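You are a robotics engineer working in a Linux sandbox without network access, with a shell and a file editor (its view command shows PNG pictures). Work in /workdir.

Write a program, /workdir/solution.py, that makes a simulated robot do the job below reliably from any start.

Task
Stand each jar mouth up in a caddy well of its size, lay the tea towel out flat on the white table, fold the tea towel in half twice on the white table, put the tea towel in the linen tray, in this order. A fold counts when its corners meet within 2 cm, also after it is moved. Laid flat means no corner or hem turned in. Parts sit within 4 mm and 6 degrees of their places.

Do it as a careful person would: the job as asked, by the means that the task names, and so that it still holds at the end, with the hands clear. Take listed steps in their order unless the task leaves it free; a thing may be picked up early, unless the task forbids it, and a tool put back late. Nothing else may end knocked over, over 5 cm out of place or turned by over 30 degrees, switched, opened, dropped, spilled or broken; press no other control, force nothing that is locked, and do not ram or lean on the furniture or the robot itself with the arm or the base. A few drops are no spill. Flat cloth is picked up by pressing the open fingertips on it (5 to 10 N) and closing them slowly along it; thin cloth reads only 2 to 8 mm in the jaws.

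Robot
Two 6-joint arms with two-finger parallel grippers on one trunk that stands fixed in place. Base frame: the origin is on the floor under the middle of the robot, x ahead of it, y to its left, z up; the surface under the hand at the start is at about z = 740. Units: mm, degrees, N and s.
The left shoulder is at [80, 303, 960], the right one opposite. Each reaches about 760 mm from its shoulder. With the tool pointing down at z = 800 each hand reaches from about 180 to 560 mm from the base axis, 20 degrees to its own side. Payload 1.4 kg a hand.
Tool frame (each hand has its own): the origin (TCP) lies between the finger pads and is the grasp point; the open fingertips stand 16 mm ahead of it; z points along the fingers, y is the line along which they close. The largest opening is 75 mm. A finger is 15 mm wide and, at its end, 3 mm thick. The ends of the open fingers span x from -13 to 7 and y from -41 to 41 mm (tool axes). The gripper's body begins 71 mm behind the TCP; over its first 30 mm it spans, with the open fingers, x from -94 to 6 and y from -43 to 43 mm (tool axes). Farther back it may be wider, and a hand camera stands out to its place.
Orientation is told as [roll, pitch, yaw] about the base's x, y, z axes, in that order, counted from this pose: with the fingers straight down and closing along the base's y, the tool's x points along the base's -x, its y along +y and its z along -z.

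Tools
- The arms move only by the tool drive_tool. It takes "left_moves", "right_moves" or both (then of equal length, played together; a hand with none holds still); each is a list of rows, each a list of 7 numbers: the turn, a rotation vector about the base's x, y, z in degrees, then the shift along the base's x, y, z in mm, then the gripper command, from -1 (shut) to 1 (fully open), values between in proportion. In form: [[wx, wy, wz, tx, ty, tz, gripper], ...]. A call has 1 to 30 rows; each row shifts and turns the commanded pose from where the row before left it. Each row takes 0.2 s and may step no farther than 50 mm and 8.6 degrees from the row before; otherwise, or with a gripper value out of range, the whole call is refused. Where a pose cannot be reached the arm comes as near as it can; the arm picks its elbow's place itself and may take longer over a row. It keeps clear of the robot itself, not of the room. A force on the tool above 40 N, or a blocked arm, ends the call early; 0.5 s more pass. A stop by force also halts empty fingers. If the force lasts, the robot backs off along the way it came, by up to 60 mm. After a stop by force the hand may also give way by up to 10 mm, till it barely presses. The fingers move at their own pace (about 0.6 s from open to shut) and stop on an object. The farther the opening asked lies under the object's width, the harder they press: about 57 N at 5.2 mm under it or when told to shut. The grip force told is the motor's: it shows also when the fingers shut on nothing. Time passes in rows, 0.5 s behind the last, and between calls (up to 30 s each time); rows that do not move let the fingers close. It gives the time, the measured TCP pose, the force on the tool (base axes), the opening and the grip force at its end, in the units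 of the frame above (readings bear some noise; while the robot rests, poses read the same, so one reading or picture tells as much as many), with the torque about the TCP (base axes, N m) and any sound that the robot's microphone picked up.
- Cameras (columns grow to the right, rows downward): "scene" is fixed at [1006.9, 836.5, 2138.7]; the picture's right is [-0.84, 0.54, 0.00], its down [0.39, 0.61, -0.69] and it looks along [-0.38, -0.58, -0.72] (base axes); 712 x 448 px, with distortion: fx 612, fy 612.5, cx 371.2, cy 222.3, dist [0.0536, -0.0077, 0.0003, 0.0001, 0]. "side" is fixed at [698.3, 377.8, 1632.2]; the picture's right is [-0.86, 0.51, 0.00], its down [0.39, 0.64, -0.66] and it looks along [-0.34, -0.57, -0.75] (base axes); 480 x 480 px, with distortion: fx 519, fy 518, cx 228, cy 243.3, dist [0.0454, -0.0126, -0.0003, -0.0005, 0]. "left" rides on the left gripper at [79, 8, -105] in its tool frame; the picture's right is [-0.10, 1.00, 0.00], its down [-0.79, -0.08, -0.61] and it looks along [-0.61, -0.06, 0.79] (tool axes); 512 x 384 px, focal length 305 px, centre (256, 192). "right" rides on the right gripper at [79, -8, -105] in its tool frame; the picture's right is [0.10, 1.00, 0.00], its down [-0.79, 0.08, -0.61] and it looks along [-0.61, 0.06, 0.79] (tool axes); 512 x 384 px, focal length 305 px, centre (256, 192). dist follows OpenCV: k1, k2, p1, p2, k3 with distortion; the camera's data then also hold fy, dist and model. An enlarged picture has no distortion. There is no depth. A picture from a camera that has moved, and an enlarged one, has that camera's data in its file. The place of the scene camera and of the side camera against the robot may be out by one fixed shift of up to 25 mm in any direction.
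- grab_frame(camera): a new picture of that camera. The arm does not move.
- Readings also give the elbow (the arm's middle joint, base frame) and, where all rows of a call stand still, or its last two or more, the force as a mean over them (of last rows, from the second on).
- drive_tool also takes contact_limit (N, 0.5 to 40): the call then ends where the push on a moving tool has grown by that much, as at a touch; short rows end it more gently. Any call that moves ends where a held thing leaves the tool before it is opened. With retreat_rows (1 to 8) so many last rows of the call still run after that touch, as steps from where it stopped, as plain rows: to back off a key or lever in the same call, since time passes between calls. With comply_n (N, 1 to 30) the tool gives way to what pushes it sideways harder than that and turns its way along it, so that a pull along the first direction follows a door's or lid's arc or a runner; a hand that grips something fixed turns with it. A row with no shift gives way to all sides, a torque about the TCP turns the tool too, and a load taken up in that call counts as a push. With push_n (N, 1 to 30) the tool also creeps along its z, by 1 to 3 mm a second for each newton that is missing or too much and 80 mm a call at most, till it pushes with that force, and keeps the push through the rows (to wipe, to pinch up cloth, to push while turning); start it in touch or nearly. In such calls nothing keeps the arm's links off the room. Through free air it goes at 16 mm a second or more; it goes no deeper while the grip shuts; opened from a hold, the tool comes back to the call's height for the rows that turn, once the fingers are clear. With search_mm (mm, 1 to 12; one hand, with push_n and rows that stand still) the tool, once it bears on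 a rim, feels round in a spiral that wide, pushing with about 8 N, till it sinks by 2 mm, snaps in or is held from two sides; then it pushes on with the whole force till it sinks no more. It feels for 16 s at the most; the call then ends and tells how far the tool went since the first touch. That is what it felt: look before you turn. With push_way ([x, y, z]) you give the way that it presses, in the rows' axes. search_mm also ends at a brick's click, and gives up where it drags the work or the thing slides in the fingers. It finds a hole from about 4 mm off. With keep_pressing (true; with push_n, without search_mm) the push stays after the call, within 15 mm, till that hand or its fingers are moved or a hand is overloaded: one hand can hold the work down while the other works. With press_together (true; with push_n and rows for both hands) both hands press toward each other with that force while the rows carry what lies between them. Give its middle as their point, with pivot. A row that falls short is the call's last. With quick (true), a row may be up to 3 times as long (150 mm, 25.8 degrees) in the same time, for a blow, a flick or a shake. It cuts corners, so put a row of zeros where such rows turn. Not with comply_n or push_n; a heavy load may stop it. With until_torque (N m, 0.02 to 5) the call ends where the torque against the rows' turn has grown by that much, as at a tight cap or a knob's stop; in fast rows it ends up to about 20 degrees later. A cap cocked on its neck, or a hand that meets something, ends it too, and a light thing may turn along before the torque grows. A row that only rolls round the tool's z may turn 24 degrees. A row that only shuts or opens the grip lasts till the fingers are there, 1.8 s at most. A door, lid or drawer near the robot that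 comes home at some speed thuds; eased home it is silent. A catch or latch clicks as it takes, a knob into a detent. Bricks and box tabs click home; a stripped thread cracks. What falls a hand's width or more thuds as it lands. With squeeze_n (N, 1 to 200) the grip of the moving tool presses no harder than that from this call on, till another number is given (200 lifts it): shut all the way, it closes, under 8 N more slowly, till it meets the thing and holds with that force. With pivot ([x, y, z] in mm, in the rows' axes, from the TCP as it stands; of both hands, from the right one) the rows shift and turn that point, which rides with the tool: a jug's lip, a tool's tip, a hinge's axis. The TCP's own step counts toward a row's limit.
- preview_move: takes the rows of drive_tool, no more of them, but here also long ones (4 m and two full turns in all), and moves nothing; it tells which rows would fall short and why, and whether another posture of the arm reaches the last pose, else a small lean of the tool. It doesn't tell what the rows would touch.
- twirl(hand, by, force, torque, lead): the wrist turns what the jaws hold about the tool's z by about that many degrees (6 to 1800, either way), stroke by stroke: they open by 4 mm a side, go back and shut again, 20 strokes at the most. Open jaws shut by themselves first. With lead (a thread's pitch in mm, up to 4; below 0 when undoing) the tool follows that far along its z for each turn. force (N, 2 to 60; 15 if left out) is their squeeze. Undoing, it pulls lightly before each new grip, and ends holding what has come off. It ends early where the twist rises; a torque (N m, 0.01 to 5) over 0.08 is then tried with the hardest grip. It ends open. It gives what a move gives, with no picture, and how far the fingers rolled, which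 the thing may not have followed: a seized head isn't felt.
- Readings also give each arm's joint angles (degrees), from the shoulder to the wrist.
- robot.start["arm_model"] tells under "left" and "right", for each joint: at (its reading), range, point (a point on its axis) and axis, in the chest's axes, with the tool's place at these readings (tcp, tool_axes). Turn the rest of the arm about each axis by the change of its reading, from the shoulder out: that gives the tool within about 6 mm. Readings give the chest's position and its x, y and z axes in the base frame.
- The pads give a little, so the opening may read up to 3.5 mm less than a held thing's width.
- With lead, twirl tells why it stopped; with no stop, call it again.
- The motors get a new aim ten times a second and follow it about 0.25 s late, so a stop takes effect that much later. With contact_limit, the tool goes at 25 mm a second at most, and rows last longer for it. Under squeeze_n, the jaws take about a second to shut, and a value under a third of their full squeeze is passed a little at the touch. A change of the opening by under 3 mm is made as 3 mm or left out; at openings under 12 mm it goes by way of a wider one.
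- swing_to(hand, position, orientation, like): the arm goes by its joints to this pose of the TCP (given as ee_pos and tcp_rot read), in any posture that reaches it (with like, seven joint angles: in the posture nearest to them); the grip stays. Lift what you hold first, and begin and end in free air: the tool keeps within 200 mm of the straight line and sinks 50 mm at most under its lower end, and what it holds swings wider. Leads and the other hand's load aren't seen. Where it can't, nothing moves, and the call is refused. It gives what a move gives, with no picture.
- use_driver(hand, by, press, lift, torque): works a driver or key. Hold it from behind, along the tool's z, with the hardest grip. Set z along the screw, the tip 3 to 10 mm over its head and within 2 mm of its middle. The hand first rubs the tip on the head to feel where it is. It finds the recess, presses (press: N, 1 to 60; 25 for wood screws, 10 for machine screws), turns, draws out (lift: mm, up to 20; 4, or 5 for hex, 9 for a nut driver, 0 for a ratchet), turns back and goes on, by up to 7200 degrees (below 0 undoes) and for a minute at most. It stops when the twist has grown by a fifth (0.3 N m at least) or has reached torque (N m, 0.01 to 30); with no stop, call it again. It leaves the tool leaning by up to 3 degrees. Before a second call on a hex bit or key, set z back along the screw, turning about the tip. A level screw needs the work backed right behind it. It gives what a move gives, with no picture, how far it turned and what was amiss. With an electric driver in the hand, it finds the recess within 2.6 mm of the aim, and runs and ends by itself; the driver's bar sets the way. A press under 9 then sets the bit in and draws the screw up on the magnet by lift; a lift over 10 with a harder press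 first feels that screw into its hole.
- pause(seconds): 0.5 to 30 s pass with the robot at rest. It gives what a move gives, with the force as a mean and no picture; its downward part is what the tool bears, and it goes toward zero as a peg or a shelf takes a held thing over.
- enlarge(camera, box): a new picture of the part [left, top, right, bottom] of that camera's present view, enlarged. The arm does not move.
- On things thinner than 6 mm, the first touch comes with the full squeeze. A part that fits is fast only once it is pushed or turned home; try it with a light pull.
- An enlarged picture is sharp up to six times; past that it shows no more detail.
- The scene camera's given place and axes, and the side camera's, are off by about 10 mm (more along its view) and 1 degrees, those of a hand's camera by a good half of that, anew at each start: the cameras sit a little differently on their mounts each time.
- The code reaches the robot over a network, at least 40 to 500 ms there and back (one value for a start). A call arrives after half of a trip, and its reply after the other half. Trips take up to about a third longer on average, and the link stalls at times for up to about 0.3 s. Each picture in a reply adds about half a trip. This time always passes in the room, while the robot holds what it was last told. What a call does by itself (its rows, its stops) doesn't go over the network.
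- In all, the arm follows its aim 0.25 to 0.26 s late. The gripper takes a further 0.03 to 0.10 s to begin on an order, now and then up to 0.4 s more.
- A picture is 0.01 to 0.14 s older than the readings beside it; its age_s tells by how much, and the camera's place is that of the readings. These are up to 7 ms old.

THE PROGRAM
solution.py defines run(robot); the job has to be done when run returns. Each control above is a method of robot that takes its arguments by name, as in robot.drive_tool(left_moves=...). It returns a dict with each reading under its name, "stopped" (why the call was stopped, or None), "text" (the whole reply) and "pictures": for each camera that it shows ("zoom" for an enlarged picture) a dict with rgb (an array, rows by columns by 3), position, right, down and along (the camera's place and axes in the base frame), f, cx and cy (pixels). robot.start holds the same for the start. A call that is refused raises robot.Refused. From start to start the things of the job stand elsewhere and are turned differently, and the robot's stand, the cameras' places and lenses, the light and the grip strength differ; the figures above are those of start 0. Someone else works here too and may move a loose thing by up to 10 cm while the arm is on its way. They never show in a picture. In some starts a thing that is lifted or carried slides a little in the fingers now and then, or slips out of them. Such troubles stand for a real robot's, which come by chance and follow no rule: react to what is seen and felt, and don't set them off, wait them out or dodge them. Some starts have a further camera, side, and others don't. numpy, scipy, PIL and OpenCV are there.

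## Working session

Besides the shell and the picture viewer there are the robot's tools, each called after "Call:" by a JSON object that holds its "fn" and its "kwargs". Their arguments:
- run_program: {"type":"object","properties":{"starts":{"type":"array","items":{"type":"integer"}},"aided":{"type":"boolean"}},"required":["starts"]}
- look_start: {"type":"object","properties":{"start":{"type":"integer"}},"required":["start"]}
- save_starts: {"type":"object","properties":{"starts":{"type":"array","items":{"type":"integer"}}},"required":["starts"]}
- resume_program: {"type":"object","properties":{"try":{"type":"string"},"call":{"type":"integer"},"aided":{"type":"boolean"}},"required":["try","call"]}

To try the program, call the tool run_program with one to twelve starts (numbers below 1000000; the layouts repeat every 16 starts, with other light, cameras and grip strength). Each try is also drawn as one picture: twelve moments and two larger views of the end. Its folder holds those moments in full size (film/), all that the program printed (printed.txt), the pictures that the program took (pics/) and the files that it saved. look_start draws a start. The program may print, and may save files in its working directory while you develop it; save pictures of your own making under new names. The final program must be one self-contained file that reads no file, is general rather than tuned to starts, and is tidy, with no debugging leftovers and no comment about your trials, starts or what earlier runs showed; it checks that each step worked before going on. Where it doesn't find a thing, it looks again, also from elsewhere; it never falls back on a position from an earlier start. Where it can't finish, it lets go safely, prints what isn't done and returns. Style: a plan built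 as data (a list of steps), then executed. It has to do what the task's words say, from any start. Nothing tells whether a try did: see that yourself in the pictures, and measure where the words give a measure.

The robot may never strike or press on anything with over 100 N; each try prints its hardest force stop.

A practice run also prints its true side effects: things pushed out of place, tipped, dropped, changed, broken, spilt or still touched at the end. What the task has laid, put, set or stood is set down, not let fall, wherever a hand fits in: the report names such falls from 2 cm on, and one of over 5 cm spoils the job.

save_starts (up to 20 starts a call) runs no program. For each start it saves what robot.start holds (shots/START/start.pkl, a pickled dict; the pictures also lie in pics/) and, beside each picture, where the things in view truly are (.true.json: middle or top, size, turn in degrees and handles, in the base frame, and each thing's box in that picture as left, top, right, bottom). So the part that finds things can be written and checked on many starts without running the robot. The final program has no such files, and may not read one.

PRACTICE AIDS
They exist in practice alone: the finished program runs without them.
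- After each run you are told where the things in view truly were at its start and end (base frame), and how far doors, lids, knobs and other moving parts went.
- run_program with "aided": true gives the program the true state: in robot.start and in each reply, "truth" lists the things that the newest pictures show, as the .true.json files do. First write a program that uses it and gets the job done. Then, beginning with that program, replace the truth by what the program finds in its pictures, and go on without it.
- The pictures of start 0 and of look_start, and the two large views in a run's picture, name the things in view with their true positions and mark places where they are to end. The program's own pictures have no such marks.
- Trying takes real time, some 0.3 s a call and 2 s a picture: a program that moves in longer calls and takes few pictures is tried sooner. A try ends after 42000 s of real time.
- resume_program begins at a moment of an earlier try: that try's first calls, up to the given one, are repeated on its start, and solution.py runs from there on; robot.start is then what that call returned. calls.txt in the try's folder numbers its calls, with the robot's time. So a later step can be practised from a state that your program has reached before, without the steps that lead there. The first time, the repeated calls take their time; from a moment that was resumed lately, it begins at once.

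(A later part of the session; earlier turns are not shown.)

```bash
cd /workdir && cat src/50_station.py dev/tw.py dev/jr.py dev/smoke.sh build.py
```

```text
# -------------------------------------------------------------------------- getting about, looking

FOLDED = np.array([0, -35, 115, 75, 0, 0]) * DEG


class Station:
    """The robot at its table: safe travel, pictures and the calibration."""

    def __init__(self, robot):
        self.rig, self.random = Rig(robot), np.random.default_rng(0)
        self.arms = self.rig.arms
        hands = {arm.name: arm for arm in self.arms}
        self.cameras = {name: Camera(name, picture, hands.get(name))
                        for name, picture in robot.start["pictures"].items()}
        self.forget()

    def forget(self):
        """Drops all that has been learnt of the room and the cameras."""
        self.room = Room()
        self.fixed = [camera for camera in self.cameras.values() if not camera.arm]
        self.calibration = Calibration(self.arms, self.cameras.values())

    def clearance(self, arm, joints, opening=FULL_OPENING, ignore=()):
        """Distance from an arm to the room and to the other arm as it stands."""
        other = self.rig.other(arm)
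        return np.minimum(self.room.clearance(arm, joints, opening, ignore),
                          gap_between(arm, joints, other, other.joints, (opening, other.width)) - 5)

    def route(self, arm, goal, ignore=()):
        """A joint path to the goal that keeps clear, by way of raised postures if need be."""
        start, opening = arm.joints, max(arm.opening, arm.width)
        ends = self.clearance(arm, np.array([start, goal]), opening, ignore)

        def detours(q):
            position, tool = arm.forward(q)
            poses = [position + 50 * UP, position + 110 * UP, position - 70 * tool[:, 2] + 40 * UP]
            postures = [q] + [arm.inverse(p, tool) for p in poses]
            postures += [q + np.array([swivel * arm.side, -lift, 0, 0, 0, 0]) * DEG
                         for swivel, lift in ((0, 15), (0, 30), (10, 3), (25, 0), (25, 20), (-25, 10))]
            postures += [np.append(q[0] + swivel * arm.side * DEG, FOLDED[1:]) for swivel in (0, 35)]
            return [p for p in postures if p is q or arm.slack(p) > 0]

        def length(vias):
            return abs(np.diff([start, *vias, goal], axis=0)).max(axis=1).sum()

        narrow = None
        for vias in sorted(itertools.product(detours(start), detours(goal)), key=length):
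            legs = zip((start, *vias), (*vias, goal))
            path = np.vstack([np.linspace(a, b, int(abs(b - a).max() / (2.5 * DEG)) + 2) for a, b in legs])
            way = np.concatenate([[0], np.cumsum(norm(np.diff(arm.forward(path)[0], axis=0)))])
            needed = np.minimum(22, np.minimum(ends[0] + 0.1 * way, ends[1] + 0.1 * (way[-1] - way)) - 3)
            gaps = self.clearance(arm, path, opening, ignore)
            if (gaps > needed).all():
                return path
            if narrow is None and (gaps > np.minimum(needed - 3, 10)).all():
                narrow = path
        if narrow is None:
            raise Trouble(f"the {arm.name} arm has no clear way")
        return narrow

    def travel(self, arm, goal, ignore=(), speed=1.0, rest=1):
        if abs(goal - arm.joints).max() > 1.5 * DEG:
            self.rig.follow({arm: self.route(arm, goal, ignore)}, speed, rest=rest)

    def visit(self, arm, postures):
        """Travels to the first of some postures to which there is a clear way; returns its number."""
        for number, posture in enumerate(postures[:6]):
            try:
                path = self.route(arm, posture)
            except Trouble:
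                continue
            if abs(posture - arm.joints).max() > 1.5 * DEG:
                self.rig.follow({arm: path}, rest=2)
            return number
        raise Trouble(f"the {arm.name} arm has no clear way")

    def park(self, *arms, showing=np.zeros((0, 3))):
        """Folds arms away, each where it hides least of some points from the fixed cameras."""
        waiting = list(arms or self.arms)
        for number, arm in enumerate(waiting):
            postures = FOLDED + np.outer([55, 90, 125, 20], [arm.side * DEG, 0, 0, 0, 0, 0])
            centres, radii = arm.balls(postures, arm.width)
            cost = 0.03 * abs(postures - arm.joints).max(axis=1) + [0, 0.03, 0.06, 0.06]
            for camera in self.fixed if len(showing) else ():
                eye = camera.pose()[0]
                beside = norm(np.cross(centres[:, :, None] - eye, unit(showing - eye)))
                cost += (beside < radii[:, None] + 15).any(axis=1).mean(axis=1)
            try:
                self.visit(arm, postures[np.argsort(cost + 9 * (self.clearance(arm, postures) < 25))])
            except Trouble:
                if number:
                    raise
                waiting += [self.rig.other(arm), arm]

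    def let_go(self, *arms):
        """Opens hands and lifts those that are low off whatever is under them."""
        for arm in arms or self.arms:
            if arm.opening < FULL_OPENING:
                self.rig.set_jaws({arm: min(max(arm.width + 18, 45), FULL_OPENING)})
            position, tool = arm.pose
            path = arm.inverse(np.linspace(position, at_height(position, SAFE_HEIGHT + 45), 12), tool)
            path = path[np.minimum.accumulate(arm.slack(path)) > min(arm.slack(arm.joints), 0) - 2 * DEG]
            if position[2] < SAFE_HEIGHT + 35:
                self.rig.follow({arm: path}, speed=0.4)
            arm.opening = FULL_OPENING

    def look(self, camera, around=None):
        """A new view; with points `around`, enlarged to what holds them, or None if they are out of sight."""
        if around is not None:
            pixels = camera.pixels(around, camera.pose())
            low, high = (np.clip(edge, 0, camera.size).astype(int) for edge in (pixels.min(0), pixels.max(0)))
            if (high - low).min() < 12:
                return None
            if (camera.size / (high - low)).min() > 1.3:
                reply = self.rig.call("enlarge", camera=camera.name, box=[*low.tolist(), *high.tolist()])
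                return View(camera, reply["pictures"]["zoom"], self.arms)
        return View(camera, self.rig.call("grab_frame", camera=camera.name)["pictures"][camera.name], self.arms)

    def watch(self, around):
        """Views of some points from the fixed cameras."""
        return [view for view in (self.look(camera, around) for camera in self.fixed) if view]

    def viewpoints(self, arm, points, weights=1.0, margin=15):
        """Clear postures that show much of some points, and how steeply they show each (0: not at all)."""
        camera = self.cameras[arm.name]
        joints = self.random.uniform([-1.1, -0.9, 0.7, 0, -0.6, -1.75], [1.1, 1.2, 2.6, 1.45, 0.6, 1.75], (12000, 6))
        joints[:, 0] += bearing(points.mean(axis=0) - arm.base)
        joints = joints[arm.slack(joints) > 0]
        eyes, axes = arm.camera(joints)
        seen = camera.clear_of_fingers(points, (eyes, axes), margin)
        best = np.argsort(-(seen * weights).sum(axis=1), kind="stable")[:500]
        best = best[self.clearance(arm, joints[best]) > 28]
        sight = unit(eyes[best, None] - points)
        steepness = seen[best] * sight[..., 2]
        for z in (TRUNK_BOTTOM, TRUNK_TOP):
            crossing = points + sight * (z - points[:, 2:]) / np.maximum(sight[..., 2:], 1e-3)
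            steepness *= (abs(crossing[..., :2] - TRUNK_MIDDLE) > TRUNK_HALF).any(axis=-1) | (eyes[best, 2:] < z)
        return joints[best], steepness

    def overlook(self, arms, points, enlarged=False):
        """Views, one for each arm listed, that together show as much of some points as can be."""
        views, times_seen = [], np.zeros(len(points))
        for arm in arms:
            weights = 1 / (1 + 3 * times_seen) ** 2
            joints, steepness = self.viewpoints(arm, points, weights)
            if not steepness.any():
                continue
            gain = np.sqrt(steepness) @ weights * (1 - 0.03 * abs(joints - arm.joints).max(axis=1))
            order = np.argsort(-gain)
            times_seen += steepness[order[self.visit(arm, joints[order])]]
            views.append(self.look(self.cameras[arm.name], surroundings(points, 30) if enlarged else None))
        return [view for view in views if view]


def surroundings(points, margin, rise=0.0):
    """The corners of boxes around points, for choosing what to enlarge."""
    steps = np.array(list(itertools.product((-margin, margin), (-margin, margin), (0, rise))))
    return (np.reshape(points, (-1, 1, 3)) + steps).reshape(-1, 3)


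def towel_truth(st,robot):
    t=robot.known['tea towel']; f=truth_map(st,robot)
    return np.array([f(c) for c in t['own_corners']])
def draw_towel(st,tw,name,true=None,haul=None):
    g=Grid(tw.middle,280,1.25); im=np.dstack([g.merge(tw.views,CLOTH_Z,lambda c:c[...,k]) for k in (2,1,0)])
    im=np.ascontiguousarray(np.clip(im*1.1,0,255).astype(np.uint8)); P=lambda p:tuple(g.to_cells(p).round().astype(int).tolist())
    for p in tw.outline: cv2.circle(im,P(p),0,(0,255,255),1)
    for a,b,al in [(h.start,h.end,h.alignment) for h in tw.hems()]:
        cv2.line(im,P(a),P(b),(0,200,0) if al>.4 else (0,0,255),1); cv2.putText(im,'%.0f %.2f'%(norm(b-a),al),P((a+b)/2-left_of(unit(b-a))*25-[40,0,0]),0,.45,(0,0,0),1)
    if true is not None:
        for k,c in enumerate(true): cv2.circle(im,P(c),3,(255,0,255),-1); cv2.putText(im,'%d:%.0f'%(k,c[2]-740),P(c),0,.45,(255,0,255),1)
    if haul:
        for p in haul.pulls: u=p.arm.pose[1][:,1]*haul.kind.opening/2; s=p.track[0]+haul.kind.lead*heading(p.outward[0]); cv2.line(im,P(s-u),P(s+u),(0,100,255),3); cv2.line(im,P(p.track[0]),P(p.track[-1]),(0,100,255),1)
    cv2.imwrite(name,im)
def show_haul(h):
    return 'c%.1f gap%.0f '%(h.cost,min(h.mutual_gap,999))+' '.join('%s %s>%s'%(p.arm.name[0],p.track[0,:2].astype(int),p.track[-1,:2].astype(int)) for p in h.pulls)
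def trace_see(robot,st):
    def seen(tw,*a,**k):
        c=towel_truth(st,robot); tw.tag='t%03d'%robot.n; draw_towel(st,tw,tw.tag+'.png',c); q=tw.corners; st.last_towel=tw
        return tw.tag,'area %.2f seen %.2f'%(tw.area/TOWEL_AREA,tw.share_seen),'sides',norm(np.roll(q,-1,0)-q).round(),'true',norm(np.roll(c,-1,0)-c).round(),(c[:,2]-740).round(),'err',norm(q[:,None,:2]-c[:,:2]).min(0).round(),robot.known['tea towel'].get('lies_open')
    trace('see_towel',seen)
def restore(robot,path):
    import types
    m=types.ModuleType('sol'); sys.modules['sol']=m; m.__dict__.update({k:v for k,v in globals().items() if isinstance(v,type)})
    st,known=pickle.load(open(path,'rb')); st.rig.robot=robot; robot.known={**known,**robot.known}; return st
def film_hauls(robot,st,name='hauls.png'):
    """hand pictures after pinch, carry, release of each haul; also saves the state"""
    rows=[]
    def shots(h): return [cv2.resize(st.look(st.cameras[a.name]).rgb[0:280,86:426,::-1],(262,216)) if a in h.paths else np.zeros((216,262,3),np.uint8) for a in st.arms]
    def out():
        cv2.imwrite(name,np.vstack([np.hstack(r+[0*r[0]]*(6-len(r))) for r in rows]))
    def pinched(r,h):
        rows.append(shots(h)); out(); draw_towel(st,st.last_towel,st.last_towel.tag+'h.png',towel_truth(st,robot),h); return show_haul(h),[(p.arm.width,p.arm.grip_force,(p.arm.tip-p.track[0]).round()) for p in h.pulls]
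    def carried(r,h):
        rows[-1]+=shots(h); out(); return [(p.arm.width,(p.arm.tip-p.track[-1]).round()) for p in h.pulls],towel_truth(st,robot).round().astype(int).tolist()
    def released(r,h):
        rows[-1]+=shots(h); out(); return towel_truth(st,robot).round().astype(int).tolist(),robot.known['tea towel'].get('lies_open')
    trace('pinch',pinched,Haul); trace('carry',carried,Haul); trace('release',released,Haul)
    trace('follow',lambda r,rig,paths,*a,**k:[(a.name[0],(a.tip-a.tip_at(p[-1])).round(1),float(a.force[2])) for a,p in paths.items()] if k.get('press') else ...,Rig)
    trace('send',lambda r,rig,aims,op=None:... if op is None else [(a.name[0],a.width,a.grip_force) for a in aims],Rig)
    trace('advance',lambda r,h,a,b,*s,**k:(round(h.span(b)),round(norm(st.arms[0].tip-st.arms[1].tip)),[x.width for x in st.arms]) if len(h.paths)>1 and a==b else ...,Haul)
def slow_film(robot,st,h,name,cam='scene'):
    """runs a haul point by point with a picture from a fixed camera at each"""
    pts=np.vstack([p.track for p in h.pulls]+[st.last_towel.outline]); ims=[]
    def shot():
        v=st.look(st.cameras[cam],surroundings(pts,25)); a=list(h.paths)[0]; w=st.look(st.cameras[a.name])
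        im=np.zeros((640,400,3),np.uint8); k=min(400/v.rgb.shape[1],340/v.rgb.shape[0]); x=cv2.resize(v.rgb,None,fx=k,fy=k,interpolation=cv2.INTER_AREA); im[:x.shape[0],:x.shape[1]]=x[:340,:400]; im[340:]=cv2.resize(w.rgb,(400,300))
        ims.append(im[...,::-1]); r=ims+[0*im]*(-len(ims)%4); cv2.imwrite(name,np.vstack([np.hstack(r[i:i+4]) for i in range(0,len(r),4)])); say('   ',a.tip.round(),towel_truth(st,robot).round().astype(int).tolist())
    h.approach(); h.pinch(); n=len(h.pulls[0].track); last=SUBSTEPS+1
    for k in ([2,3,4,5,6,7] if n==7 else [2,3,5,8,9,11]):
        h.advance(last+1,k*SUBSTEPS); last=k*SUBSTEPS; shot()
    h.rig.set_jaws(dict.fromkeys(h.paths,h.kind.opening)); shot(); h.release(); shot()
def truth_map(st,robot):
    tt=[t for t in robot.known.values() if t['name']=='white table'][0]; T=Landmark.table([*tt['top'][:2],tt['yaw']*DEG])
    return lambda p: st.room.table.to_room(T.to_own(np.array(p,float)))
def jar_truth(robot,st,m):
    f=truth_map(st,robot); js=robot.thing('washed'); c=robot.known['jar caddy']
    if not js: return None
    t=min(js,key=lambda t:norm(f(t['centre'])-m.arm.pose[0])); C=Landmark.caddy([*c['centre'][:2],(c['yaw']+90)*DEG])
    return ((C.to_own(np.array(t['centre']))-[WELL_PLACES[m.well or 0],0,m.kind.height/2+774])@C.axes.T).round(),t['tilt'],c['centre'][:2],c['yaw']
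def trace_jars(robot,st):
    trace('measure_jar',lambda r,v,k,f,*a:((r[0]-f).round(1),round(float(r[2]),2)) if norm(r[0]-f)>4 or r[2]<.36 else ...)
    trace('measure_caddy',lambda r,*a:(r[0][:3].round(1),round(float(r[1]),2)))
    trace('next_transfer',lambda t,p:(t.jar.kind.name,t.jar.foot,t.goal.well,t.arm.name,np.array([t.lean,t.pick_yaw,t.place_yaw])/DEG,round(t.merit,1)),JarPlanner)
    for n in('enter','seat'): trace(n,lambda r,m,*a:(r,(m.foot-m.mouth).round(),jar_truth(robot,st,m)),JarMove)
    trace('run',lambda r,m:jar_truth(robot,st,m),JarMove)
    trace('check_grip',lambda r,m:'SLID' if r else ...,JarMove)
    trace('look_for_jars',lambda r,st:[(j.kind.name,j.foot.round(),j.well,(np.array(j.tilt)/DEG).round()) for j in st.room.jars])
    trace('fit_fallen_jar',lambda r,*a:(r[0].middle.round(),(r[0].tilt/DEG).round(),round(r[1],2),[(truth_map(st,robot)(t['centre']).round(),t['tilt']) for t in robot.thing('washed') if t['tilt']>5]))
    trace('resync',lambda r,*a:'',Rig)
#!/bin/bash
cd /workdir; cp dev/x_r.py dev/x_smoke2.py; cat >> dev/x_smoke2.py <<'F'
_k=[0]
def corners(st): return at_height([[660,150],[270,176],[245,-127],[640,-163]],740.)
def true_halved(st):
    _k[0]+=1
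    return quad([[392,170],[393,-142],[583,-142],[582,170]] if _k[0]==1 else [[300,95],[300,-95],[610,-95],[610,95]])
F
python3 build.py x_smoke2.py; timeout 500 python3 dev/fake.py 1 runs/026_start1/t325.pk 2>&1 | tail -5; cat /tmp/fake_start1/out.txt | grep -v "^\[.*\[\[" | tail -${1:-8} | cut -c1-200;  python3 build.py x_r.py
import glob,sys
s=''.join(open(f).read() for f in sorted(glob.glob('/workdir/src/*.py'))).rstrip()+'\n'
open('/workdir/dev/sol.py','w').write(s)
if len(sys.argv)>1:
    s+='\n\n'+''.join(open('/workdir/dev/'+f+'.py').read() for f in ('harness','jr','tw','kit','kit2'))+open('/workdir/dev/'+sys.argv[1]).read()
open('/workdir/solution.py','w').write(s)
compile(s,'solution.py','exec'); print(len(s.split('\n')),'lines')
```

```bash
cd /workdir && cat dev/t40.py; cat dev/lg.py | head -30; cat dev/harness.py; cat dev/t34.py
```

```text
"""where can two hands work s apart, line at phi from y"""
from t14 import *
st=fake_station(1); st.room.jars=[]; st.room.caddy=None; st.room.tray=None
kind=Pinch(50,0,12,2.5,15)
for s in map(int,sys.argv[1:]):
  for phi in (0,25,45,65,90):
    out=[]
    for x in (320,400,480,550):
        row=[]
        for y in (-120,-40,40,120):
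            best=(999,0)
            for sg in ((1,-1) if phi==90 else (1,)):
                u=sg*heading(np.pi/2+phi*DEG); m=np.array([x,y,740.])
                pulls=[Pull(a,m+k*u*s/2+np.outer([0,90,180,90,15],UP),np.full(5,bearing(u)+np.pi/2),10*UP) for a,k in zip(st.arms,(1,-1))]
                h=Haul(st,pulls,kind)
                if h.cost<best[0]: best=(h.cost,h.mutual_gap)
            row.append('%3.0f'%best[0] if best[0]<999 else '  -')
        out.append(' '.join(row))
    print(s,'%2d'%phi,' | '.join(out),flush=True)
import pickle,cv2,numpy as np,glob,sys
sys.path.insert(0,'/workdir/dev')
np.set_printoptions(precision=2,suppress=True,linewidth=200)
def load(run,decode=True):
    out=[]
    with open(f'/workdir/runs/{run}/log.pk','rb') as f:
        while True:
            try: n,k,r=pickle.load(f)
            except EOFError: break
            if decode:
                for p in r['pictures'].values(): p['rgb']=cv2.imdecode(p['rgb'],1)
            out.append((n,k,r))
    return out
def state(run):
    import sol
    S=pickle.load(open(f'/workdir/runs/{run}/state.pk','rb'))
    for vs in S[1:]:
        for v in vs:
            if not hasattr(v,'filled'): v.filled=(v.rgb.max(2)>0).astype(np.uint8) if not v.camera.arm else np.ones(v.rgb.shape[:2],np.uint8)
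            v.refresh()
    return S
def to_mine(st,n):
    """rigid map truth->my frame from the caddy"""
    import truth,sol
    c=truth.things(n%16)[0]; T=sol.Landmark.caddy([*c['centre'][:2],np.radians(c['yaw']+90)])
    a=sol.bearing(st.room.caddy.middle)-sol.bearing(T.middle); R=sol.turn_about(2,a); d=st.room.caddy.middle-R@T.middle
    return lambda p:R@np.array(p,float)+d, a
ALL=[0,1,2,3,4,5,6,8,10,11,13,15]
def logviews(run,st):
    """all pictures of a run as Views under st's calibration"""
import sys,os,time,pickle,traceback,resource
np.set_printoptions(precision=2,suppress=True,linewidth=200)
class Spy:
    def __init__(s,robot):
        s.robot=robot; s.start=robot.start; s.Refused=robot.Refused; s.t0=time.time(); s.n=0; s.time=0; s.truth=robot.start.get('truth'); s.known={t['name']:t for t in s.truth or []}
        s.f=open('log.pk','wb'); s.note('start',{},robot.start)
    def note(s,name,k,r):
        r=dict(r); r['pictures']={c:dict(p,rgb=cv2.imencode('.png',p['rgb'],[cv2.IMWRITE_PNG_COMPRESSION,1])[1]) for c,p in r.get('pictures',{}).items()}
        pickle.dump((name,k,r),s.f); s.f.flush()
    def __getattr__(s,name):
        def call(**k):
            r=getattr(s.robot,name)(**k); s.n+=1; s.time=r.get('time',s.time); s.truth=r.get('truth') or s.truth; s.last=r; s.known.update({t['name']:t for t in s.truth or []})
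            s.note(name,k,r); return r
        return call
    def thing(s,n): return [t for t in s.truth or [] if n in t['name']]
def say(*a):
    print('[%d %.0fs r%.0f c%.0f]'%(SPY.n,SPY.time,time.time()-SPY.t0,time.process_time()),*a,flush=True)
def startno(): return int(os.getcwd().split('start')[-1].split('_')[0])
def trace(name,show=lambda r,*a,**k:r,owner=None):
    f=getattr(owner,name) if owner else globals()[name]
    def g(*a,**k):
        try: r=f(*a,**k)
        except Trouble as e: say(name,'TROUBLE',e); raise
        t=show(r,*a,**k)
        if t is not ...: say(name,t)
        return r
    if owner: setattr(owner,name,g)
    else: globals()[name]=g
real_run=globals().get('run')
def run(robot):
    global SPY
    SPY=Spy(robot); sys.stdout=open('out.txt','w')
    try: experiment(SPY)
    except Exception: print(traceback.format_exc())
    say('END maxrss',resource.getrusage(resource.RUSAGE_SELF).ru_maxrss//1024)
def dump(obj,name):
    import types
    m=types.ModuleType('sol'); sys.modules['sol']=m
    for k,v in list(globals().items()):
        if isinstance(v,type) and v.__module__ in('<run_path>','__main__','sol'): v.__module__='sol'; setattr(m,k,v)
    pickle.dump(obj,open(name,'wb'))
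def save(st,name):
    r=st.rig.robot; st.rig.robot=None; t=st.__dict__.pop('last_towel',None); dump((st,SPY.known),name+'.pk'); st.rig.robot=r; st.last_towel=t; say('SAVED',name,'after call',SPY.n)
"""offline feasibility of the whole towel sequence per layout"""
from t14 import *
def poly_towel(st,P):
    t=Towel.__new__(Towel); t.grid=g=Grid(st.room.table.middle,560,2); t.outline=evenly_spaced(at_height(P,740.)); t.mask=cv2.fillPoly(np.zeros(g.points.shape[:2],np.uint8),[np.rint(g.to_cells(t.outline)).astype(np.int32)],1)
    t.points=at_height(g.points[t.mask>0],740.); t.middle=t.points.mean(0); return t
def frame(h):
    e=at_height(np.mean([p.track[-1] for p in h.pulls],0),740.); w=unit(at_height(sum(p.sweep for p in h.pulls),0.)); return e,w,left_of(w)
def rect(st,h,a,d):
    e,w,l=frame(h); e=e+13*w; return poly_towel(st,[e-l*a/2,e+l*a/2,e+l*a/2-w*d,e-l*a/2-w*d])
def show(n,h,t):
    if not h: print('  ',n,'NONE %.0fs'%(time.time()-t)); return
    e,w,l=frame(h); ang=[]
    for p in h.pulls:
        T=p.arm.forward(h.paths[p.arm][SUBSTEPS])[1]; ang.append('%s:l%.0f t%.0f'%(p.arm.name[0],np.arccos(-T[2,2])/DEG,wrap(bearing(T[:,1])-p.outward[0],np.pi)/DEG))
    print('  ',n,'d%.0f c%.0f g%.0f'%(h.kind.drag,h.cost,min(h.mutual_gap,999)),e[:2].astype(int),'w%.0f turn%.0f'%(bearing(w)/DEG,(h.pulls[0].outward[-1]-h.pulls[0].outward[0])/DEG),*ang,'%.0fs'%(time.time()-t)); return h
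if __name__=='__main__':
  for s in map(int,sys.argv[1:]):
    st=fake_station(s); st.room.jars=[Jar(kind_for(w),well_foot(st.room.caddy,w),w) for w in range(4)]; print(s,st.room.tray.place[:2],round(st.room.tray.place[2]/DEG))
    c=at_height([t for t in truth.things(s) if t['name']=='tea towel'][0]['own_corners'],740.); l=left_of(unit(c[3]-c[1])); m=(c[1]+c[3])/2
    tw=poly_towel(st,[c[1],m-70*l,c[3],m+70*l]); t=time.time(); h=show('tips',best_haul(st,tip_spreads(st,tw,c[[1,3]],TIP_PINCH)),t)
    if not h:
        t=time.time(); h=show('fetch',best_haul(st,tip_spreads(st,tw,c[[1]],TIP_PINCH)) or best_haul(st,tip_spreads(st,tw,c[[3]],TIP_PINCH)),t); e,w,l=frame(h); P=np.array([e+30*w,e-170*w+70*l,e-370*w,e-170*w-70*l]); tw=poly_towel(st,P); t=time.time(); h=show('tips',best_haul(st,tip_spreads(st,tw,P[[0,2]],TIP_PINCH)),t)
        if not h: continue
    e,w,l=frame(h); P=np.array([e+l*y-w*x for x,y in((0,-245),(0,245),(240,55),(198,0),(240,-55))]); tw=poly_towel(st,P)
    t=time.time(); h=show('hem',next(filter(None,(best_haul(st,hem_spreads(st,tw,P[a],P[b],replace(CORNER_PINCH,drag=d))) for d in (70,20,-70) for a,b in ((1,2),(4,0)))),None),t)
    if not h: continue
    tw=rect(st,h,310,388); t=time.time(); h=show('fold1',best_haul(st,folds(st,tw,FIRST_FOLD_PINCH)),t)
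    if not h: continue
    tw=rect(st,h,310,190); t=time.time(); h=show('fold2',best_haul(st,folds(st,tw,SECOND_FOLD_PINCH)),t)
    if not h: continue
    tw=rect(st,h,190,150); t=time.time(); h=show('tray',best_haul(st,stowings(st,tw,frame(h)[1])),t)
```

```bash
cd /workdir && cat > /tmp/e.py <<'EOF'
import sys; sys.path.insert(0,'/workdir/dev')
from ed import *
sub('72_towel_haul.py',
("    easing: float = 0.0\n","    easing: float = 0.0\n    cant: float = 0.0\n"),
("    sweep: np.ndarray\n","    sweep: np.ndarray\n    kind: Pinch = None\n"),
("""        arm, other = pull.arm, self.rig.other(pull.arm)
        spot, beyond = pull.track[0] + self.kind.lead *""","""        arm, other, kind = pull.arm, self.rig.other(pull.arm), pull.kind or self.kind
        spot, beyond = pull.track[0] + kind.lead *"""),
("canted_attitude(yaw + flip + twist, lean, cant))","canted_attitude(yaw + flip + twist, lean, cant + kind.cant * np.cos(flip)))"),
("np.linspace(self.kind.opening, 0, 4 if","np.linspace(kind.opening, 0, 4 if"),
("posture = (self.kind.strictness * twist ** 2 + cant ** 2 + 0.3 * lean ** 2)","posture = (kind.strictness * twist ** 2 + cant ** 2 + (0.3 + 6 * kind.cant) * lean ** 2)"),
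("        angles[:, 0] += yaws\n","        angles[:, 3] += kind.cant * np.cos(angles[:, 0])\n        angles[:, 0] += yaws\n"),
("self.room.clearance(arm, path, self.kind.opening).min() > 2","self.room.clearance(arm, path, kind.opening).min() > 2"),
)
EOF
python3 /tmp/e.py; python3 build.py >/dev/null; cat > dev/t42.py <<'EOF'
"""hook feasibility map: right arm hooks, open side faces heading a"""
from t14 import *
st=fake_station(1); st.room.jars=[]; st.room.caddy=None; st.room.tray=None; L,R=st.arms
kind=Pinch(50,0,12,2.5,15)
for cant in map(int,sys.argv[1:]):
  hook=Pinch(40,35,12,2.5,15,cant=cant*DEG)
  for a in (150,180,205,230,255,280):
    out=[]
    for x in (350,420,490,560):
        row=[]
        for y in (-160,-80,0,80,160):
            u=heading(a*DEG); m=np.array([x,y,740.]); zs=np.outer([0,90,180,90,15],UP)
            pulls=[Pull(R,m+u*75+np.outer([21,90,180,90,15],UP),np.full(5,a*DEG),45*u+10*UP,hook),Pull(L,m-u*77+zs,np.full(5,a*DEG+np.pi/2),10*UP)]
            h=Haul(st,pulls,kind)
            if h.cost<999:
                T=R.forward(h.paths[R][SUBSTEPS])[1]; row.append('%2.0f%s'%(h.cost,'+-'[int(T[:,0]@left_of(u)>0)]))
            else: row.append('  .')
        out.append(' '.join(row))
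    print(cant,'%3d'%a,' | '.join(out),flush=True)
EOF
cd dev && time python3 t42.py 60 50
```

```text
60 150   .   .   .   .   . |   .   .   .   .   . |   .   .   .   . 58- |   .   .   .   . 37-
60 180   .   .   .   .   . |   .   .   .   .   . |   .   . 18- 23+ 26- |   .   .   .   . 17-
60 205   .   .   .   .   . | 43+ 32+ 29+ 26- 22- |   . 14+  9+  4+  5+ |   .   . 10+  8-  8-
60 230   .   .   .   . 22- | 16+  4+  4+  4+  4+ | 48+ 14+  2+  2+  2+ |   . 30+  8+  4+  6+
60 255  4+  4+  4+  4+  4+ |  2+  2+  2+  2+  2+ |  6+  3+  2+  2+  2+ | 29+ 15+  6+  5+  2+
60 280  2+  2+  2+  2+  2+ |  3+  2+  2+  2+  2+ |  7+  3+  3+  3+  3+ | 11+  9+  9+  9+  9+
50 150   .   .   .   .   . |   .   .   .   .   . |   .   .   . 26- 29- |   .   .   . 33-   .
50 180   .   .   .   .   . |   . 42- 39- 39- 40- |   .   . 17-   . 15- |   .   . 23-   . 21-
50 205   .   .   .   .   . | 30+ 18+ 15- 15- 15- |   . 12+  6+  3+  3- |   .   . 12+ 10+ 11-
50 230 19+   .   . 16- 14- | 14+  3+  2+  2+  2+ | 47+ 14+  2+  2+  1+ |   . 30+  7+  4+  5+
50 255  3+  2+  2+  2+  2+ |  2+  1+  1+  1+  1+ |  5+  2+  1+  1+  1+ | 28+ 14+  5+  4+  2+
50 280  1+  1+  1+  1+  1+ |  2+  1+  1+  1+  1+ |  3+  2+  2+  2+  2+ |  9+  7+  7+  7+  7+
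real	0m56.521s
user	0m50.309s
sys	0m6.065s
```

```bash
cd /workdir && cat > dev/kit3.py <<'EOF'
HOOK=Pinch(40,35,12,1.5,14,cant=58*DEG); HOOK_Z=21.
RUCK=Pinch(72,0,12,2.0,0,force=8,loop=36)
def hook_lays(st,tw,open_side,roll_o=8,roll_c=1,kind=None):
    """tw.corners; open_side unit vector"""
    kind=kind or SECOND_FOLD_PINCH; sides=side_lengths(tw.corners); out=[]
    for side in np.argsort(sides)[:2]:
        a,b,c,d=np.roll(tw.corners,-side,axis=0); s,e=(a+d)/2,(b+c)/2; along=unit(e-s); o=int(along@open_side>0); lf=left_of(along)
        grips=np.array([s+18*along,e-18*along])+roll_c*lf
        for cost,pulls,k,stretch in lays(st,grips,[lf]*2,along,(sides[side],sides[side-1]/2),kind,sides[side]-36+22):
            p=pulls[o]; line=at_height(p.track-pulls[1-o].track,0.); way=unit(at_height(pulls[0].sweep+pulls[1].sweep,0.))
            p.kind=HOOK; p.outward=np.unwrap(bearing(line)); p.sweep=45*unit(line[-1])+8*UP
            p.track[:2]+=(roll_o-roll_c)*lf; p.track[:2,2]=TABLE_Z+HOOK_Z+np.array([0,8]); p.track[-2:,2]+=HOOK.drop-kind.drop
            wrists=at_height(p.track+190*unit(line),p.track[:,2]+100)[[0,-1]]
            out.append((cost+3*np.exp((60-st.room.free_space(wrists).min())/15),[p,pulls[1-o]],k,stretch))
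    return out
def ruck(st,arm,spot,outward):
    h=Haul(st,[Pull(arm,np.array([spot,spot]),np.full(2,outward+np.pi/2),10*UP)],RUCK); say('ruck',show_haul(h)); st.park(st.rig.other(arm)); go(st,h)
    h.press([arm],RUCK.force); tell(st,'pressed',(arm.tip-spot).round(1))
    with suppress(Slip): st.rig.send({arm:np.tile(arm.aim,(6,1))},np.append(np.linspace(RUCK.opening,RUCK.loop,5),RUCK.loop))
    at=arm.tip; tell(st,'rucked',(at-spot).round(1)); film(st,surroundings(spot,70),[arm.name+'!'],'ruck')
    st.rig.follow({arm:arm.shift_tip(np.tile(arm.joints,(3,1)),np.outer([15,40,HOVER],UP))},speed=.4); tell(st,'left'); film(st,surroundings(spot,110),['scene'],'ruck')
    return at_height(at-spot,0.)
def hook_run(st,h,label='H2'):
    rig=st.rig; po,pc=h.pulls; O,C=po.arm,pc.arm; mid=lambda k:np.mean([p.track[k] for p in h.pulls],0); both=[O.name+'!',C.name+'!']
    miss=ruck(st,O,at_height(po.track[0],TABLE_Z),po.outward[0])
    O.opening=HOOK.opening; st.travel(O,h.paths[O][0],rest=1); C.opening=h.kind.opening; st.travel(C,h.paths[C][0],rest=1)
    spot=h.shifted(O,SUBSTEPS,miss); inside=O.shift_tip(spot,-HOOK.lead*heading(po.outward[0]))
    rig.follow({O:straight(O,O.joints,spot)},speed=.4,rest=2); rig.settle({O:spot},within=1.5,tries=3); say('outside',(O.tip-O.tip_at(spot)).round(1),'camera',int(O.pose[1][:,0]@pc.sweep>0)); film(st,None,both,'outside')
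    rig.follow({O:straight(O,O.joints,inside)},speed=.2,rest=2); tell(st,'inside',(O.tip-O.tip_at(inside)).round(1),O.force.round()); film(st,None,both,'inside')
    rig.set_jaws({O:0.}); tell(st,'hooked'); film(st,None,[C.name+'!'],'hooked')
    h.press([C],h.kind.force); h.gather([C]); tell(st,'closed',(C.tip-pc.track[0]).round(1)); film(st,None,[C.name+'!'],'shut')
    top=(TOP+1)*SUBSTEPS; h.advance(2*SUBSTEPS,top); h.stretch(top,top+SUBSTEPS); tell(st,'top'); film(st,surroundings(at_height(mid(TOP),TABLE_Z),100,170),['scene'],'top')
    last=-2*SUBSTEPS-1; h.advance(top+SUBSTEPS,last); rig.settle({a:p[last] for a,p in h.paths.items()},within=5,tries=1); tell(st,'laid',[(a.tip-a.tip_at(p[last])).round() for a,p in h.paths.items()]); film(st,None,both,'laid')
    rig.set_jaws({O:14.}); rig.follow({O:h.paths[O][-2*SUBSTEPS:]},speed=.3); tell(st,'unhooked')
    rig.set_jaws({C:h.kind.opening}); rig.follow({C:h.paths[C][-2*SUBSTEPS:]},speed=.4); c=tell(st,'released')
    way=unit(at_height(pc.track[-1]-pc.track[-3],0.)); say('way/side',((c-c.mean(0))@np.array([way,left_of(way)]).T).round().tolist()); film(st,surroundings(at_height(mid(-2),TABLE_Z),125),both+['scene'],'free')
    return way
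def slide_to(st,tw,open_side):
    opts=slides(st,tw)
    def facing(o):
        p,q=o[1]; return bearing(open_side)+wrap(bearing(p.track[-1]-q.track[-1])-bearing(p.track[0]-q.track[0]))
    h=best_haul(st,[o for o in opts if np.sin(facing(o))<0]); say('slide',show_haul(h)); h.approach=lambda t:go(st,h); h.run(None); tell(st,'slid')
EOF
sed -i "s/('harness','jr','tw','kit','kit2')/('harness','jr','tw','kit','kit2','kit3')/" build.py
cat > dev/x_r.py <<'EOF'
def experiment(robot):
    st=restore(robot,'/workdir/runs/026_start1/t325.pk'); L,R=st.arms
    f=FIRST_FOLD_PINCH; f.opening,f.drop=42,13
    fold1(st); slide_to(st,true_halved(st),heading(np.pi))
    k=SECOND_FOLD_PINCH; k.force,k.drag,k.opening,k.drop=6,140,42,12
    h=best_haul(st,hook_lays(st,true_halved(st),heading(-np.pi/2))); say(show_haul(h))
    hook_run(st,h)
EOF
sed -i 's/for placing, goal, axes in best_places(room, outline, facing, cost_of, 8)/for placing, goal, axes in best_places(room, outline, facing, cost_of, 10)/; s/return sorted(options, key=lambda option: option\[0\])\[:16\]/return sorted(options, key=lambda option: option[0])[:60]/' src/74_towel_steps.py
dev/smoke.sh 30; cat dev/fake.py | head -60
```

```text
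3082 lines
[0 0s r5 c6] c1.3 gap74 r [ 441 -126]>[ 565 -155] l [461 145]>[565 143]
[13 44s r8 c9] slide c2.7 gap56 l [557 134]>[332  -9] r [ 417 -106]>[ 598 -122]
[20 69s r13 c14] c2.5 gap51 r [447 -77]>[490  28] l [454  77]>[578 180]
[20 69s r14 c14] ruck c0.3 gap999 r [447 -77]>[447 -77]
[35 95s r14 c14] outside [ 0. -0.  0.] camera 0
[62 130s r14 c15] END maxrss 292
3077 lines
"""Smoke test: a kinematic stand-in robot that draws only the caddy."""
import sys,os,runpy,pickle,numpy as np,cv2
sys.path.insert(0,'/workdir/dev'); import sol,truth,t14
from scipy.spatial.transform import Rotation
class R:
    class Refused(Exception): pass
    def __init__(s,n):
        s.start=pickle.load(open(f'/workdir/shots/{n}/start.pkl','rb')); s.start['truth']=truth.things(n); s.r={k:v for k,v in s.start.items() if k!='pictures'}
        s.arms={h:sol.Arm(h,s.r) for h in('left','right')}; s.pose={h:a.forward(a.read) for h,a in s.arms.items()}
        if len(sys.argv)>2: s.pose={a.name:a.forward(a.aim) for a in pickle.load(open('/workdir/'+sys.argv[2],'rb'))[0].arms}
        s.room=t14.fake_station(n).room; s.r['text']=''
        c=s.start['truth'][0]; s.cad=sol.Landmark.caddy([*c['centre'][:2],np.radians(c['yaw']+90)])
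    def drive_tool(s,**k):
        for h in s.arms:
            p,R_=s.pose[h]
            for row in k.get(h+'_moves',[]):
                assert np.linalg.norm(row[:3])<=8.6 and np.linalg.norm(row[3:6])<=50,row
                p=p+row[3:6]; R_=sol.from_rotvec(np.radians(row[:3]))@R_; s.r[h+'_width']=(row[6]+1)*37.5; s.r['time']+=.2
            s.r[h+'_width']=max(s.r[h+'_width'],2)
            for j in s.room.jars:
                if abs(s.r[h+'_width']-(2*j.kind.radius-14))<.1: s.r[h+'_width']=2*j.kind.radius-1
            s.pose[h]=p,R_; s.r[h+'_ee_pos']=p; s.r[h+'_tcp_rot']=Rotation.from_matrix(R_@np.diag([-1,1,-1])).as_euler('xyz',degrees=True)
        return dict(s.r)
    def enlarge(s,camera,box=None):
        P=dict(s.start['pictures'][camera]); H,W=P['rgb'].shape[:2]; P.pop('dist',0)
        if camera in s.arms:
            p,R_=s.pose[camera]; a,b=sol.CAMERA_MOUNT[camera]; P['position']=p+R_@a; P['right'],P['down'],P['along']=(R_@b).T
        if box:
            z=min(W/(box[2]-box[0]),H/(box[3]-box[1])); P['f']*=z; P['cx']=W/2+(P['cx']-(box[0]+box[2])/2)*z; P['cy']=H/2+(P['cy']-(box[1]+box[3])/2)*z
        im=np.full((H,W,3),120,np.uint8)
        def poly(X,c):
            d=(X-P['position'])@np.array([P['right'],P['down'],P['along']]).T
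            if d[:,2].min()>10: cv2.fillPoly(im,[((d[:,:2]/d[:,2:]*P['f']+[P['cx']-.5,P['cy']-.5])*16).astype(np.int32)],c,cv2.LINE_AA,4)
        def line(X,c,w):
            d=(X-P['position'])@np.array([P['right'],P['down'],P['along']]).T
            if d[:,2].min()>10: cv2.polylines(im,[((d[:,:2]/d[:,2:]*P['f']+[P['cx']-.5,P['cy']-.5])*16).astype(np.int32)],True,c,max(1,int(w*P['f']/d[:,2].mean())),cv2.LINE_AA,4)
        for u in np.linspace(-465,465,7)[:-1]:
            for v in np.linspace(-290,290,5)[:-1]: poly(s.room.table.to_room(np.array([[u,v,740],[u+155,v,740],[u+155,v+145,740],[u,v+145,740]])),(210,210,210))
        line(s.room.tray.corners-[0,0,10],(60,60,60),12)
        TW=sol.Landmark([*(s.room.table.middle[:2]-[80,-60]),1.6],np.array([150.,190]),741,[]); poly(TW.corners,(80,105,140))
        for u in np.arange(-150,170,48):
            line(TW.to_room(np.array([[u*.8,-190,741],[u*.8,190,741.]])),(200,200,200),6); line(TW.to_room(np.array([[-150,u,741],[150,u,741.]])),(200,200,200),6)
        poly(s.cad.corners,(210,160,90))
        for j in s.room.jars:
            for z,r in j.kind.rings: line(j.foot+sol.at_height(r*sol.heading(np.arange(0,6.28,.2)),z),(90,90,90),.7)
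        for X in s.cad.outlines[0].points.reshape(4,-1,3): poly(s.cad.to_room(X),(90,70,40))
        P['rgb']=im; return {'pictures':{('zoom' if box else camera):P},'stopped':None}
    grab_frame=enlarge
    def swing_to(s,**k): return dict(s.r)
    pause=swing_to
os.makedirs('/tmp/fake_start'+sys.argv[1],exist_ok=True); os.chdir('/tmp/fake_start'+sys.argv[1])
G=runpy.run_path('/workdir/solution.py'); G['FRICTION_LAG'][:]=1e-6; G['FRICTION_PER_LOAD'][:]=0; G['SAG_PER_LOAD'][:]=0; G['GEAR_PLAY'][:]=0; g=G['run'].__globals__; mj=g['measure_jar']; g['measure_jar']=lambda v,k,f,a,*sp:(mj(v,k,f,a,*sp) and f,a,.5); mc=g['measure_caddy']; g['measure_caddy']=lambda *a:(mc(*a)[0],.5); g['Towel'].has_moved=lambda *a:False; G['run'](R(int(sys.argv[1])))
```

```bash
cd /workdir/dev && sed -e 's/^kind=Pinch/HAND_ANGLES[0]=np.array([np.pi]); kind=Pinch/; s/(150,180,205,230,255,280)/(205,230,255,280)/; s/np.full(5,a\*DEG+np.pi\/2)/np.full(5,np.pi+wrap(a*DEG+np.pi\/2,np.pi))/' t42.py > /tmp/t42b.py && PYTHONPATH=. python3 /tmp/t42b.py 58; python3 - <<'EOF'
from t14 import *
st=fake_station(1); L,R=st.arms
for a in (230,255,280):
  for y in (-80,80):
    for flip in (0,1):
        q=R.reach_tip(np.array([450,y,761.]),canted_attitude(a*DEG+np.pi/2+flip*np.pi,0,58*DEG*(1-2*flip))); print(a,y,flip,(q/DEG).round())
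EOF
```

```text
230 -80 0 [ 13.  45. 133. -50. -31.  68.]
230 -80 1 [  27.   44.  145.  -64.  -20. -103.]
230 80 0 [ 36.  51. 116. -45. -12.  82.]
230 80 1 [ 48.  50. 120. -48.  -1. -91.]
255 -80 0 [  9.  49. 112. -14. -51.  39.]
255 -80 1 [  15.   42.  134.  -35.  -47. -133.]
255 80 0 [ 29.  56. 100. -24. -37.  61.]
255 80 1 [  38.   50.  118.  -40.  -31. -112.]
280 -80 0 [  9.  65.  73.  43. -58.  -1.]
280 -80 1 [  9.  50. 105.  26. -58. 178.]
280 80 0 [ 27.  70.  64.  21. -54.  30.]
280 80 1 [  31.   54.   99.   -3.  -53. -145.]Traceback (most recent call last):
  File "/tmp/t42b.py", line 2, in <module>
    from t14 import *
  File "/workdir/dev/t14.py", line 1, in <module>
    from lg import *
  File "/workdir/dev/lg.py", line 1, in <module>
    import pickle,cv2,numpy as np,glob,sys
ModuleNotFoundError: No module named 'cv2'
```

```bash
cd /workdir && cat > /tmp/e.py <<'EOF'
import sys; sys.path.insert(0,'/workdir/dev')
from ed import *
sub('72_towel_haul.py',
("usable = (margin > 6) & ((index != 1) | (cant == 0))","usable = (margin > 6) & ((index != 1) | (cant == 0)) & (flip * kind.cant == 0)"),
("cant + kind.cant * np.cos(flip)))","cant + kind.cant))"),
("(0.3 + 6 * kind.cant)","(0.3 + 6 * abs(kind.cant))"),
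("        angles[:, 3] += kind.cant * np.cos(angles[:, 0])\n","        angles[:, 3] += kind.cant\n"),
)
sub('74_towel_steps.py',
("def working_cost(room, arms, points):","def working_cost(room, arms, points, hook=None):"),
("""        cost += (wrap(bearing(line) - np.pi / 2 + 0.7 * bearing(middle), np.pi) * 600 / (norm(line) + 1)) ** 2
""","""        best_line = np.pi / 2 - 0.7 * bearing(middle)
        if hook is not None:
            best_line += 30 * DEG * arms[hook].side
            cost += 3 * np.exp((60 - room.free_space(middle + 265 * unit(points[hook] - middle) + 110 * UP)) / 15)
        cost += (wrap(bearing(line) - best_line, np.pi) * 600 / (norm(line) + 1)) ** 2
"""),
("def lays(station, grips, outwards, along, size, kind, span=None):","def lays(station, grips, outwards, along, size, kind, span=None, hook=None):"),
("for y in sides]).sum(axis=-1)","for y in sides], hook).sum(axis=-1)"),
("working_cost(room, arms, grips) + placing","working_cost(room, arms, grips, hook) + placing"),
("def slides(station, towel):","def slides(station, towel, open_side=None):"),
("""        return 4 * working_cost(room, station.arms, [ends, ends[..., ::-1, :]]).min(axis=-1)
""","""        hook = None if open_side is None else int(open_side @ left_of(heading(facing)) < 0)
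        return 4 * np.min([working_cost(room, arms, np.moveaxis(ends, -2, 0), hook)
                           for arms in itertools.permutations(station.arms)], axis=0)
"""),
)
import re
p='/workdir/dev/kit3.py'; s=open(p).read()
s=s.replace("kind,sides[side]-36+22):","kind,sides[side]-36+22,o):")
s=s.replace("p.kind=HOOK; p.outward=np.unwrap(bearing(line));","sg=np.sign(line[-1]@left_of(way)); p.kind=replace(HOOK,lead=sg*HOOK.lead,cant=sg*HOOK.cant); p.outward=np.unwrap(bearing(sg*line));")
s=s.replace("""            wrists=at_height(p.track+190*unit(line),p.track[:,2]+100)[[0,-1]]
            out.append((cost+3*np.exp((60-st.room.free_space(wrists).min())/15),""","            out.append((cost,")
s=s.replace("O.shift_tip(spot,-HOOK.lead*heading(po.outward[0]))","O.shift_tip(spot,-po.kind.lead*heading(po.outward[0]))")
s=s[:s.index("def slide_to")]+"""def slide_to(st,tw,open_side):
    h=best_haul(st,slides(st,tw,open_side)); say('slide',show_haul(h)); h.approach=lambda t:go(st,h); h.run(None); tell(st,'slid')
    p,q=h.pulls; return heading(bearing(open_side)+wrap(bearing(p.track[-1]-q.track[-1])-bearing(p.track[0]-q.track[0])))
"""
open(p,'w').write(s)
EOF
python3 /tmp/e.py; cat > dev/x_r.py <<'EOF'
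def experiment(robot):
    st=restore(robot,'/workdir/runs/026_start1/t325.pk'); L,R=st.arms
    f=FIRST_FOLD_PINCH; f.opening,f.drop=42,13
    fold1(st); side=slide_to(st,true_halved(st),heading(np.pi)); say('open side',bearing(side)/DEG%360)
    k=SECOND_FOLD_PINCH; k.force,k.drag,k.opening,k.drop=6,140,42,12
    h=best_haul(st,hook_lays(st,true_halved(st),side)); say(show_haul(h),[(p.arm.chain(h.paths[p.arm][[6,-13]])[3][...,2]).round(2) for p in h.pulls])
    hook_run(st,h)
EOF
python3 - <<'EOF'
p='/workdir/dev/smoke.sh'; s=open(p).read()
s=s.replace("[[300,95],[300,-95],[610,-95],[610,95]]","[450,40]+np.array([[-155,95],[-155,-95],[155,-95],[155,95]])@turn_about(2,${A:-140}*DEG)[:2,:2].T").replace("<<'F'","<<F")
open(p,'w').write(s)
EOF
dev/smoke.sh 30
```

```text
3085 lines
[0 0s r5 c6] c1.3 gap74 r [ 441 -126]>[ 565 -155] l [461 145]>[565 143]
[13 44s r8 c8] slide c2.6 gap51 l [557 134]>[418 202] r [ 417 -106]>[548 -54]
[19 67s r8 c8] open side 236.81636030988022
       [ 0.34,  0.59, -0.73]]), array([[ 0.  ,  0.  , -1.  ],
       [ 0.38,  0.17, -0.91]])]
[19 67s r13 c13] ruck c0.4 gap999 r [394 -13]>[394 -13]
[32 90s r13 c13] outside [0. 0. 0.] camera 1
[59 124s r13 c14] END maxrss 293
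3080 lines
```

Call:
{"fn": "resume_program", "kwargs": {"try": "026_start1", "call": 325, "aided": true}}

```text
start 1: the program ran to its end; ended at 801 s after 48 calls; force stops 0; side effects: wj towel is still touched; picture: runs/040_start1/film.png
truly, at the start (base frame, mm): jar caddy middle [563.0, 397.0, 757.0], turned -108.0 degrees; small washed jar middle [315.0, 358.0, 773.0], turned 122.0 degrees; small washed jar middle [332.0, 94.0, 773.0], turned -70.0 degrees; large washed jar middle [498.0, 188.0, 787.0], turned 0.0 degrees; large washed jar middle [415.0, 139.0, 787.0], turned -31.0 degrees; tea towel middle [500.0, -30.0, 761.0], its own corners [[495.0, -18.0, 745.0], [471.0, -165.0, 755.0], [515.0, -67.0, 799.0], [549.0, 115.0, 741.0]], 24% lying open; white table top [542.0, -35.0, 740.0], turned 90.0 degrees; tray top [442.0, -355.0, 744.0], turned -90.0 degrees; linen tray middle [442.0, -355.0, 752.0], turned -90.0 degrees
truly, at the end (base frame, mm): jar caddy middle [559.0, 400.0, 757.0], turned -108.0 degrees; small washed jar middle [512.0, 415.0, 783.0], turned 52.0 degrees; small washed jar middle [453.0, 433.0, 783.0], turned -5.0 degrees; large washed jar middle [581.0, 392.0, 797.0], turned 5.0 degrees; large washed jar middle [655.0, 369.0, 797.0], turned -1.0 degrees; tea towel middle [482.0, 63.0, 745.0], its own corners [[321.0, 63.0, 741.0], [319.0, 56.0, 741.0], [517.0, -100.0, 743.0], [525.0, -101.0, 741.0]], 47% lying open; white table top [542.0, -35.0, 740.0], turned 90.0 degrees; tray top [442.0, -355.0, 744.0], turned -90.0 degrees; linen tray middle [442.0, -355.0, 752.0], turned -90.0 degrees; pipe lamp leaflet middle [537.0, -250.0, 543.0], turned -90.0 degrees
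```

```bash
cd /workdir && dev/r.sh
```

```text
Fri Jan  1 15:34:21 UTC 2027
runs/040_start1/
[0 0s] c1.3 gap74 r [ 441 -127]>[ 565 -136] l [462 145]>[565 164]
[8 698s] pinched [[ 3 2 -1] [ 1 -1 -4]] [[644 153 7] [286 177 1] [267 -134 1] [622 -162 2]] [358 355 316 310 473 476] 0.91 758.0 [2.7 16.0 2.7 15.2]
[13 714s] fold1 [[395 170 1] [386 169 1] [387 -139 3] [398 -146 1]] [9 13 316 308 309 315] 0.49 757.0 [41.7 0.1 41.7 0.0]
[13 714s] slide c2.5 gap48 l [555 133]>[420 201] r [ 417 -105]>[547 -53]
[19 734s] slid [[308 91 1] [306 83 1] [549 -97 3] [557 -97 1]] [8 8 311 302 305 309] 0.51 757.0 [13.7 0.0 13.7 0.1]
[19 734s] open side 236.47935341174463
[19 734s] c6.6 gap45 r [434 14]>[550 -30] l [532 133]>[638 121] [[[ 0.51 0.68 -0.53] 
 [ 0.49 0.49 -0.72]] [[ 0.1 0.14 -0.98] 
 [ 0.31 0.02 -0.95]]]
[19 734s] ruck c0.4 gap999 r [434 14]>[434 14]
[25 754s] pressed [-2.3 -0.6 -0.1] [[308 91 1] [305 83 1] [549 -97 3] [557 -97 1]] [8 8 311 303 305 309] 0.51 757.0 [13.7 0.1 72.5 0.0]
[26 757s] rucked [-1.1 -0.5 -0.2] [[319 68 1] [317 59 1] [529 -93 3] [537 -94 1]] [9 8 271 261 264 268] 0.48 763.0 [13.7 0.1 33.9 2.0]
[28 760s] left [[319 68 1] [317 59 1] [529 -93 3] [537 -94 1]] [9 8 271 261 264 268] 0.48 763.0 [13.7 0.0 36.7 0.0]
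[33 774s] outside [-0.4 0.8 -0.3] camera 1
[36 777s] inside [-0.8 -0. -1.3] [-1. -2. 2] [[319 69 1] [317 60 1] [529 -93 3] [537 -94 1]] [9 8 272 261 265 268] 0.48 767.0 [41.7 0.2 39.8 0.0]
[39 778s] hooked [[320 68 1] [318 60 1] [526 -92 3] [534 -93 1]] [8 8 268 257 261 264] 0.47 767.0 [41.7 0.1 2.3 59.4]
[44 796s] closed [-1.5 1.1 -5.3] [[322 72 1] [319 64 1] [524 -91 3] [532 -92 1]] [8 8 266 257 259 264] 0.47 766.0 [2.0 3.1 2.3 59.8]
Traceback most recent call last:
 File "solution.py" line 2824 in run
 try: experimentSPY
 ~~~~~~~~~~^^^^^
 File "solution.py" line 3079 in experiment
 hook_runst h
 ~~~~~~~~^^^^^^
 File "solution.py" line 3064 in hook_run
 top=TOP+1*SUBSTEPS; h.advance2*SUBSTEPS top; h.stretchtop top+SUBSTEPS; tellst top; filmst surroundingsat_heightmidTOP TABLE_Z 100 170 [scene] top
 ~~~~~~~~~^^^^^^^^^^^^^^^^
 File "solution.py" line 2392 in advance
 self.rig.followparts speed rest=2
 ~~~~~~~~~~~~~~~^^^^^^^^^^^^^^^^^^^^^^
 File "solution.py" line 391 in follow
 fault = self.sendaims
 File "solution.py" line 364 in send
 raise Slip"something slipped from the fingers"
<run_path>.Slip: something slipped from the fingers

[48 801s] END maxrss 282
```

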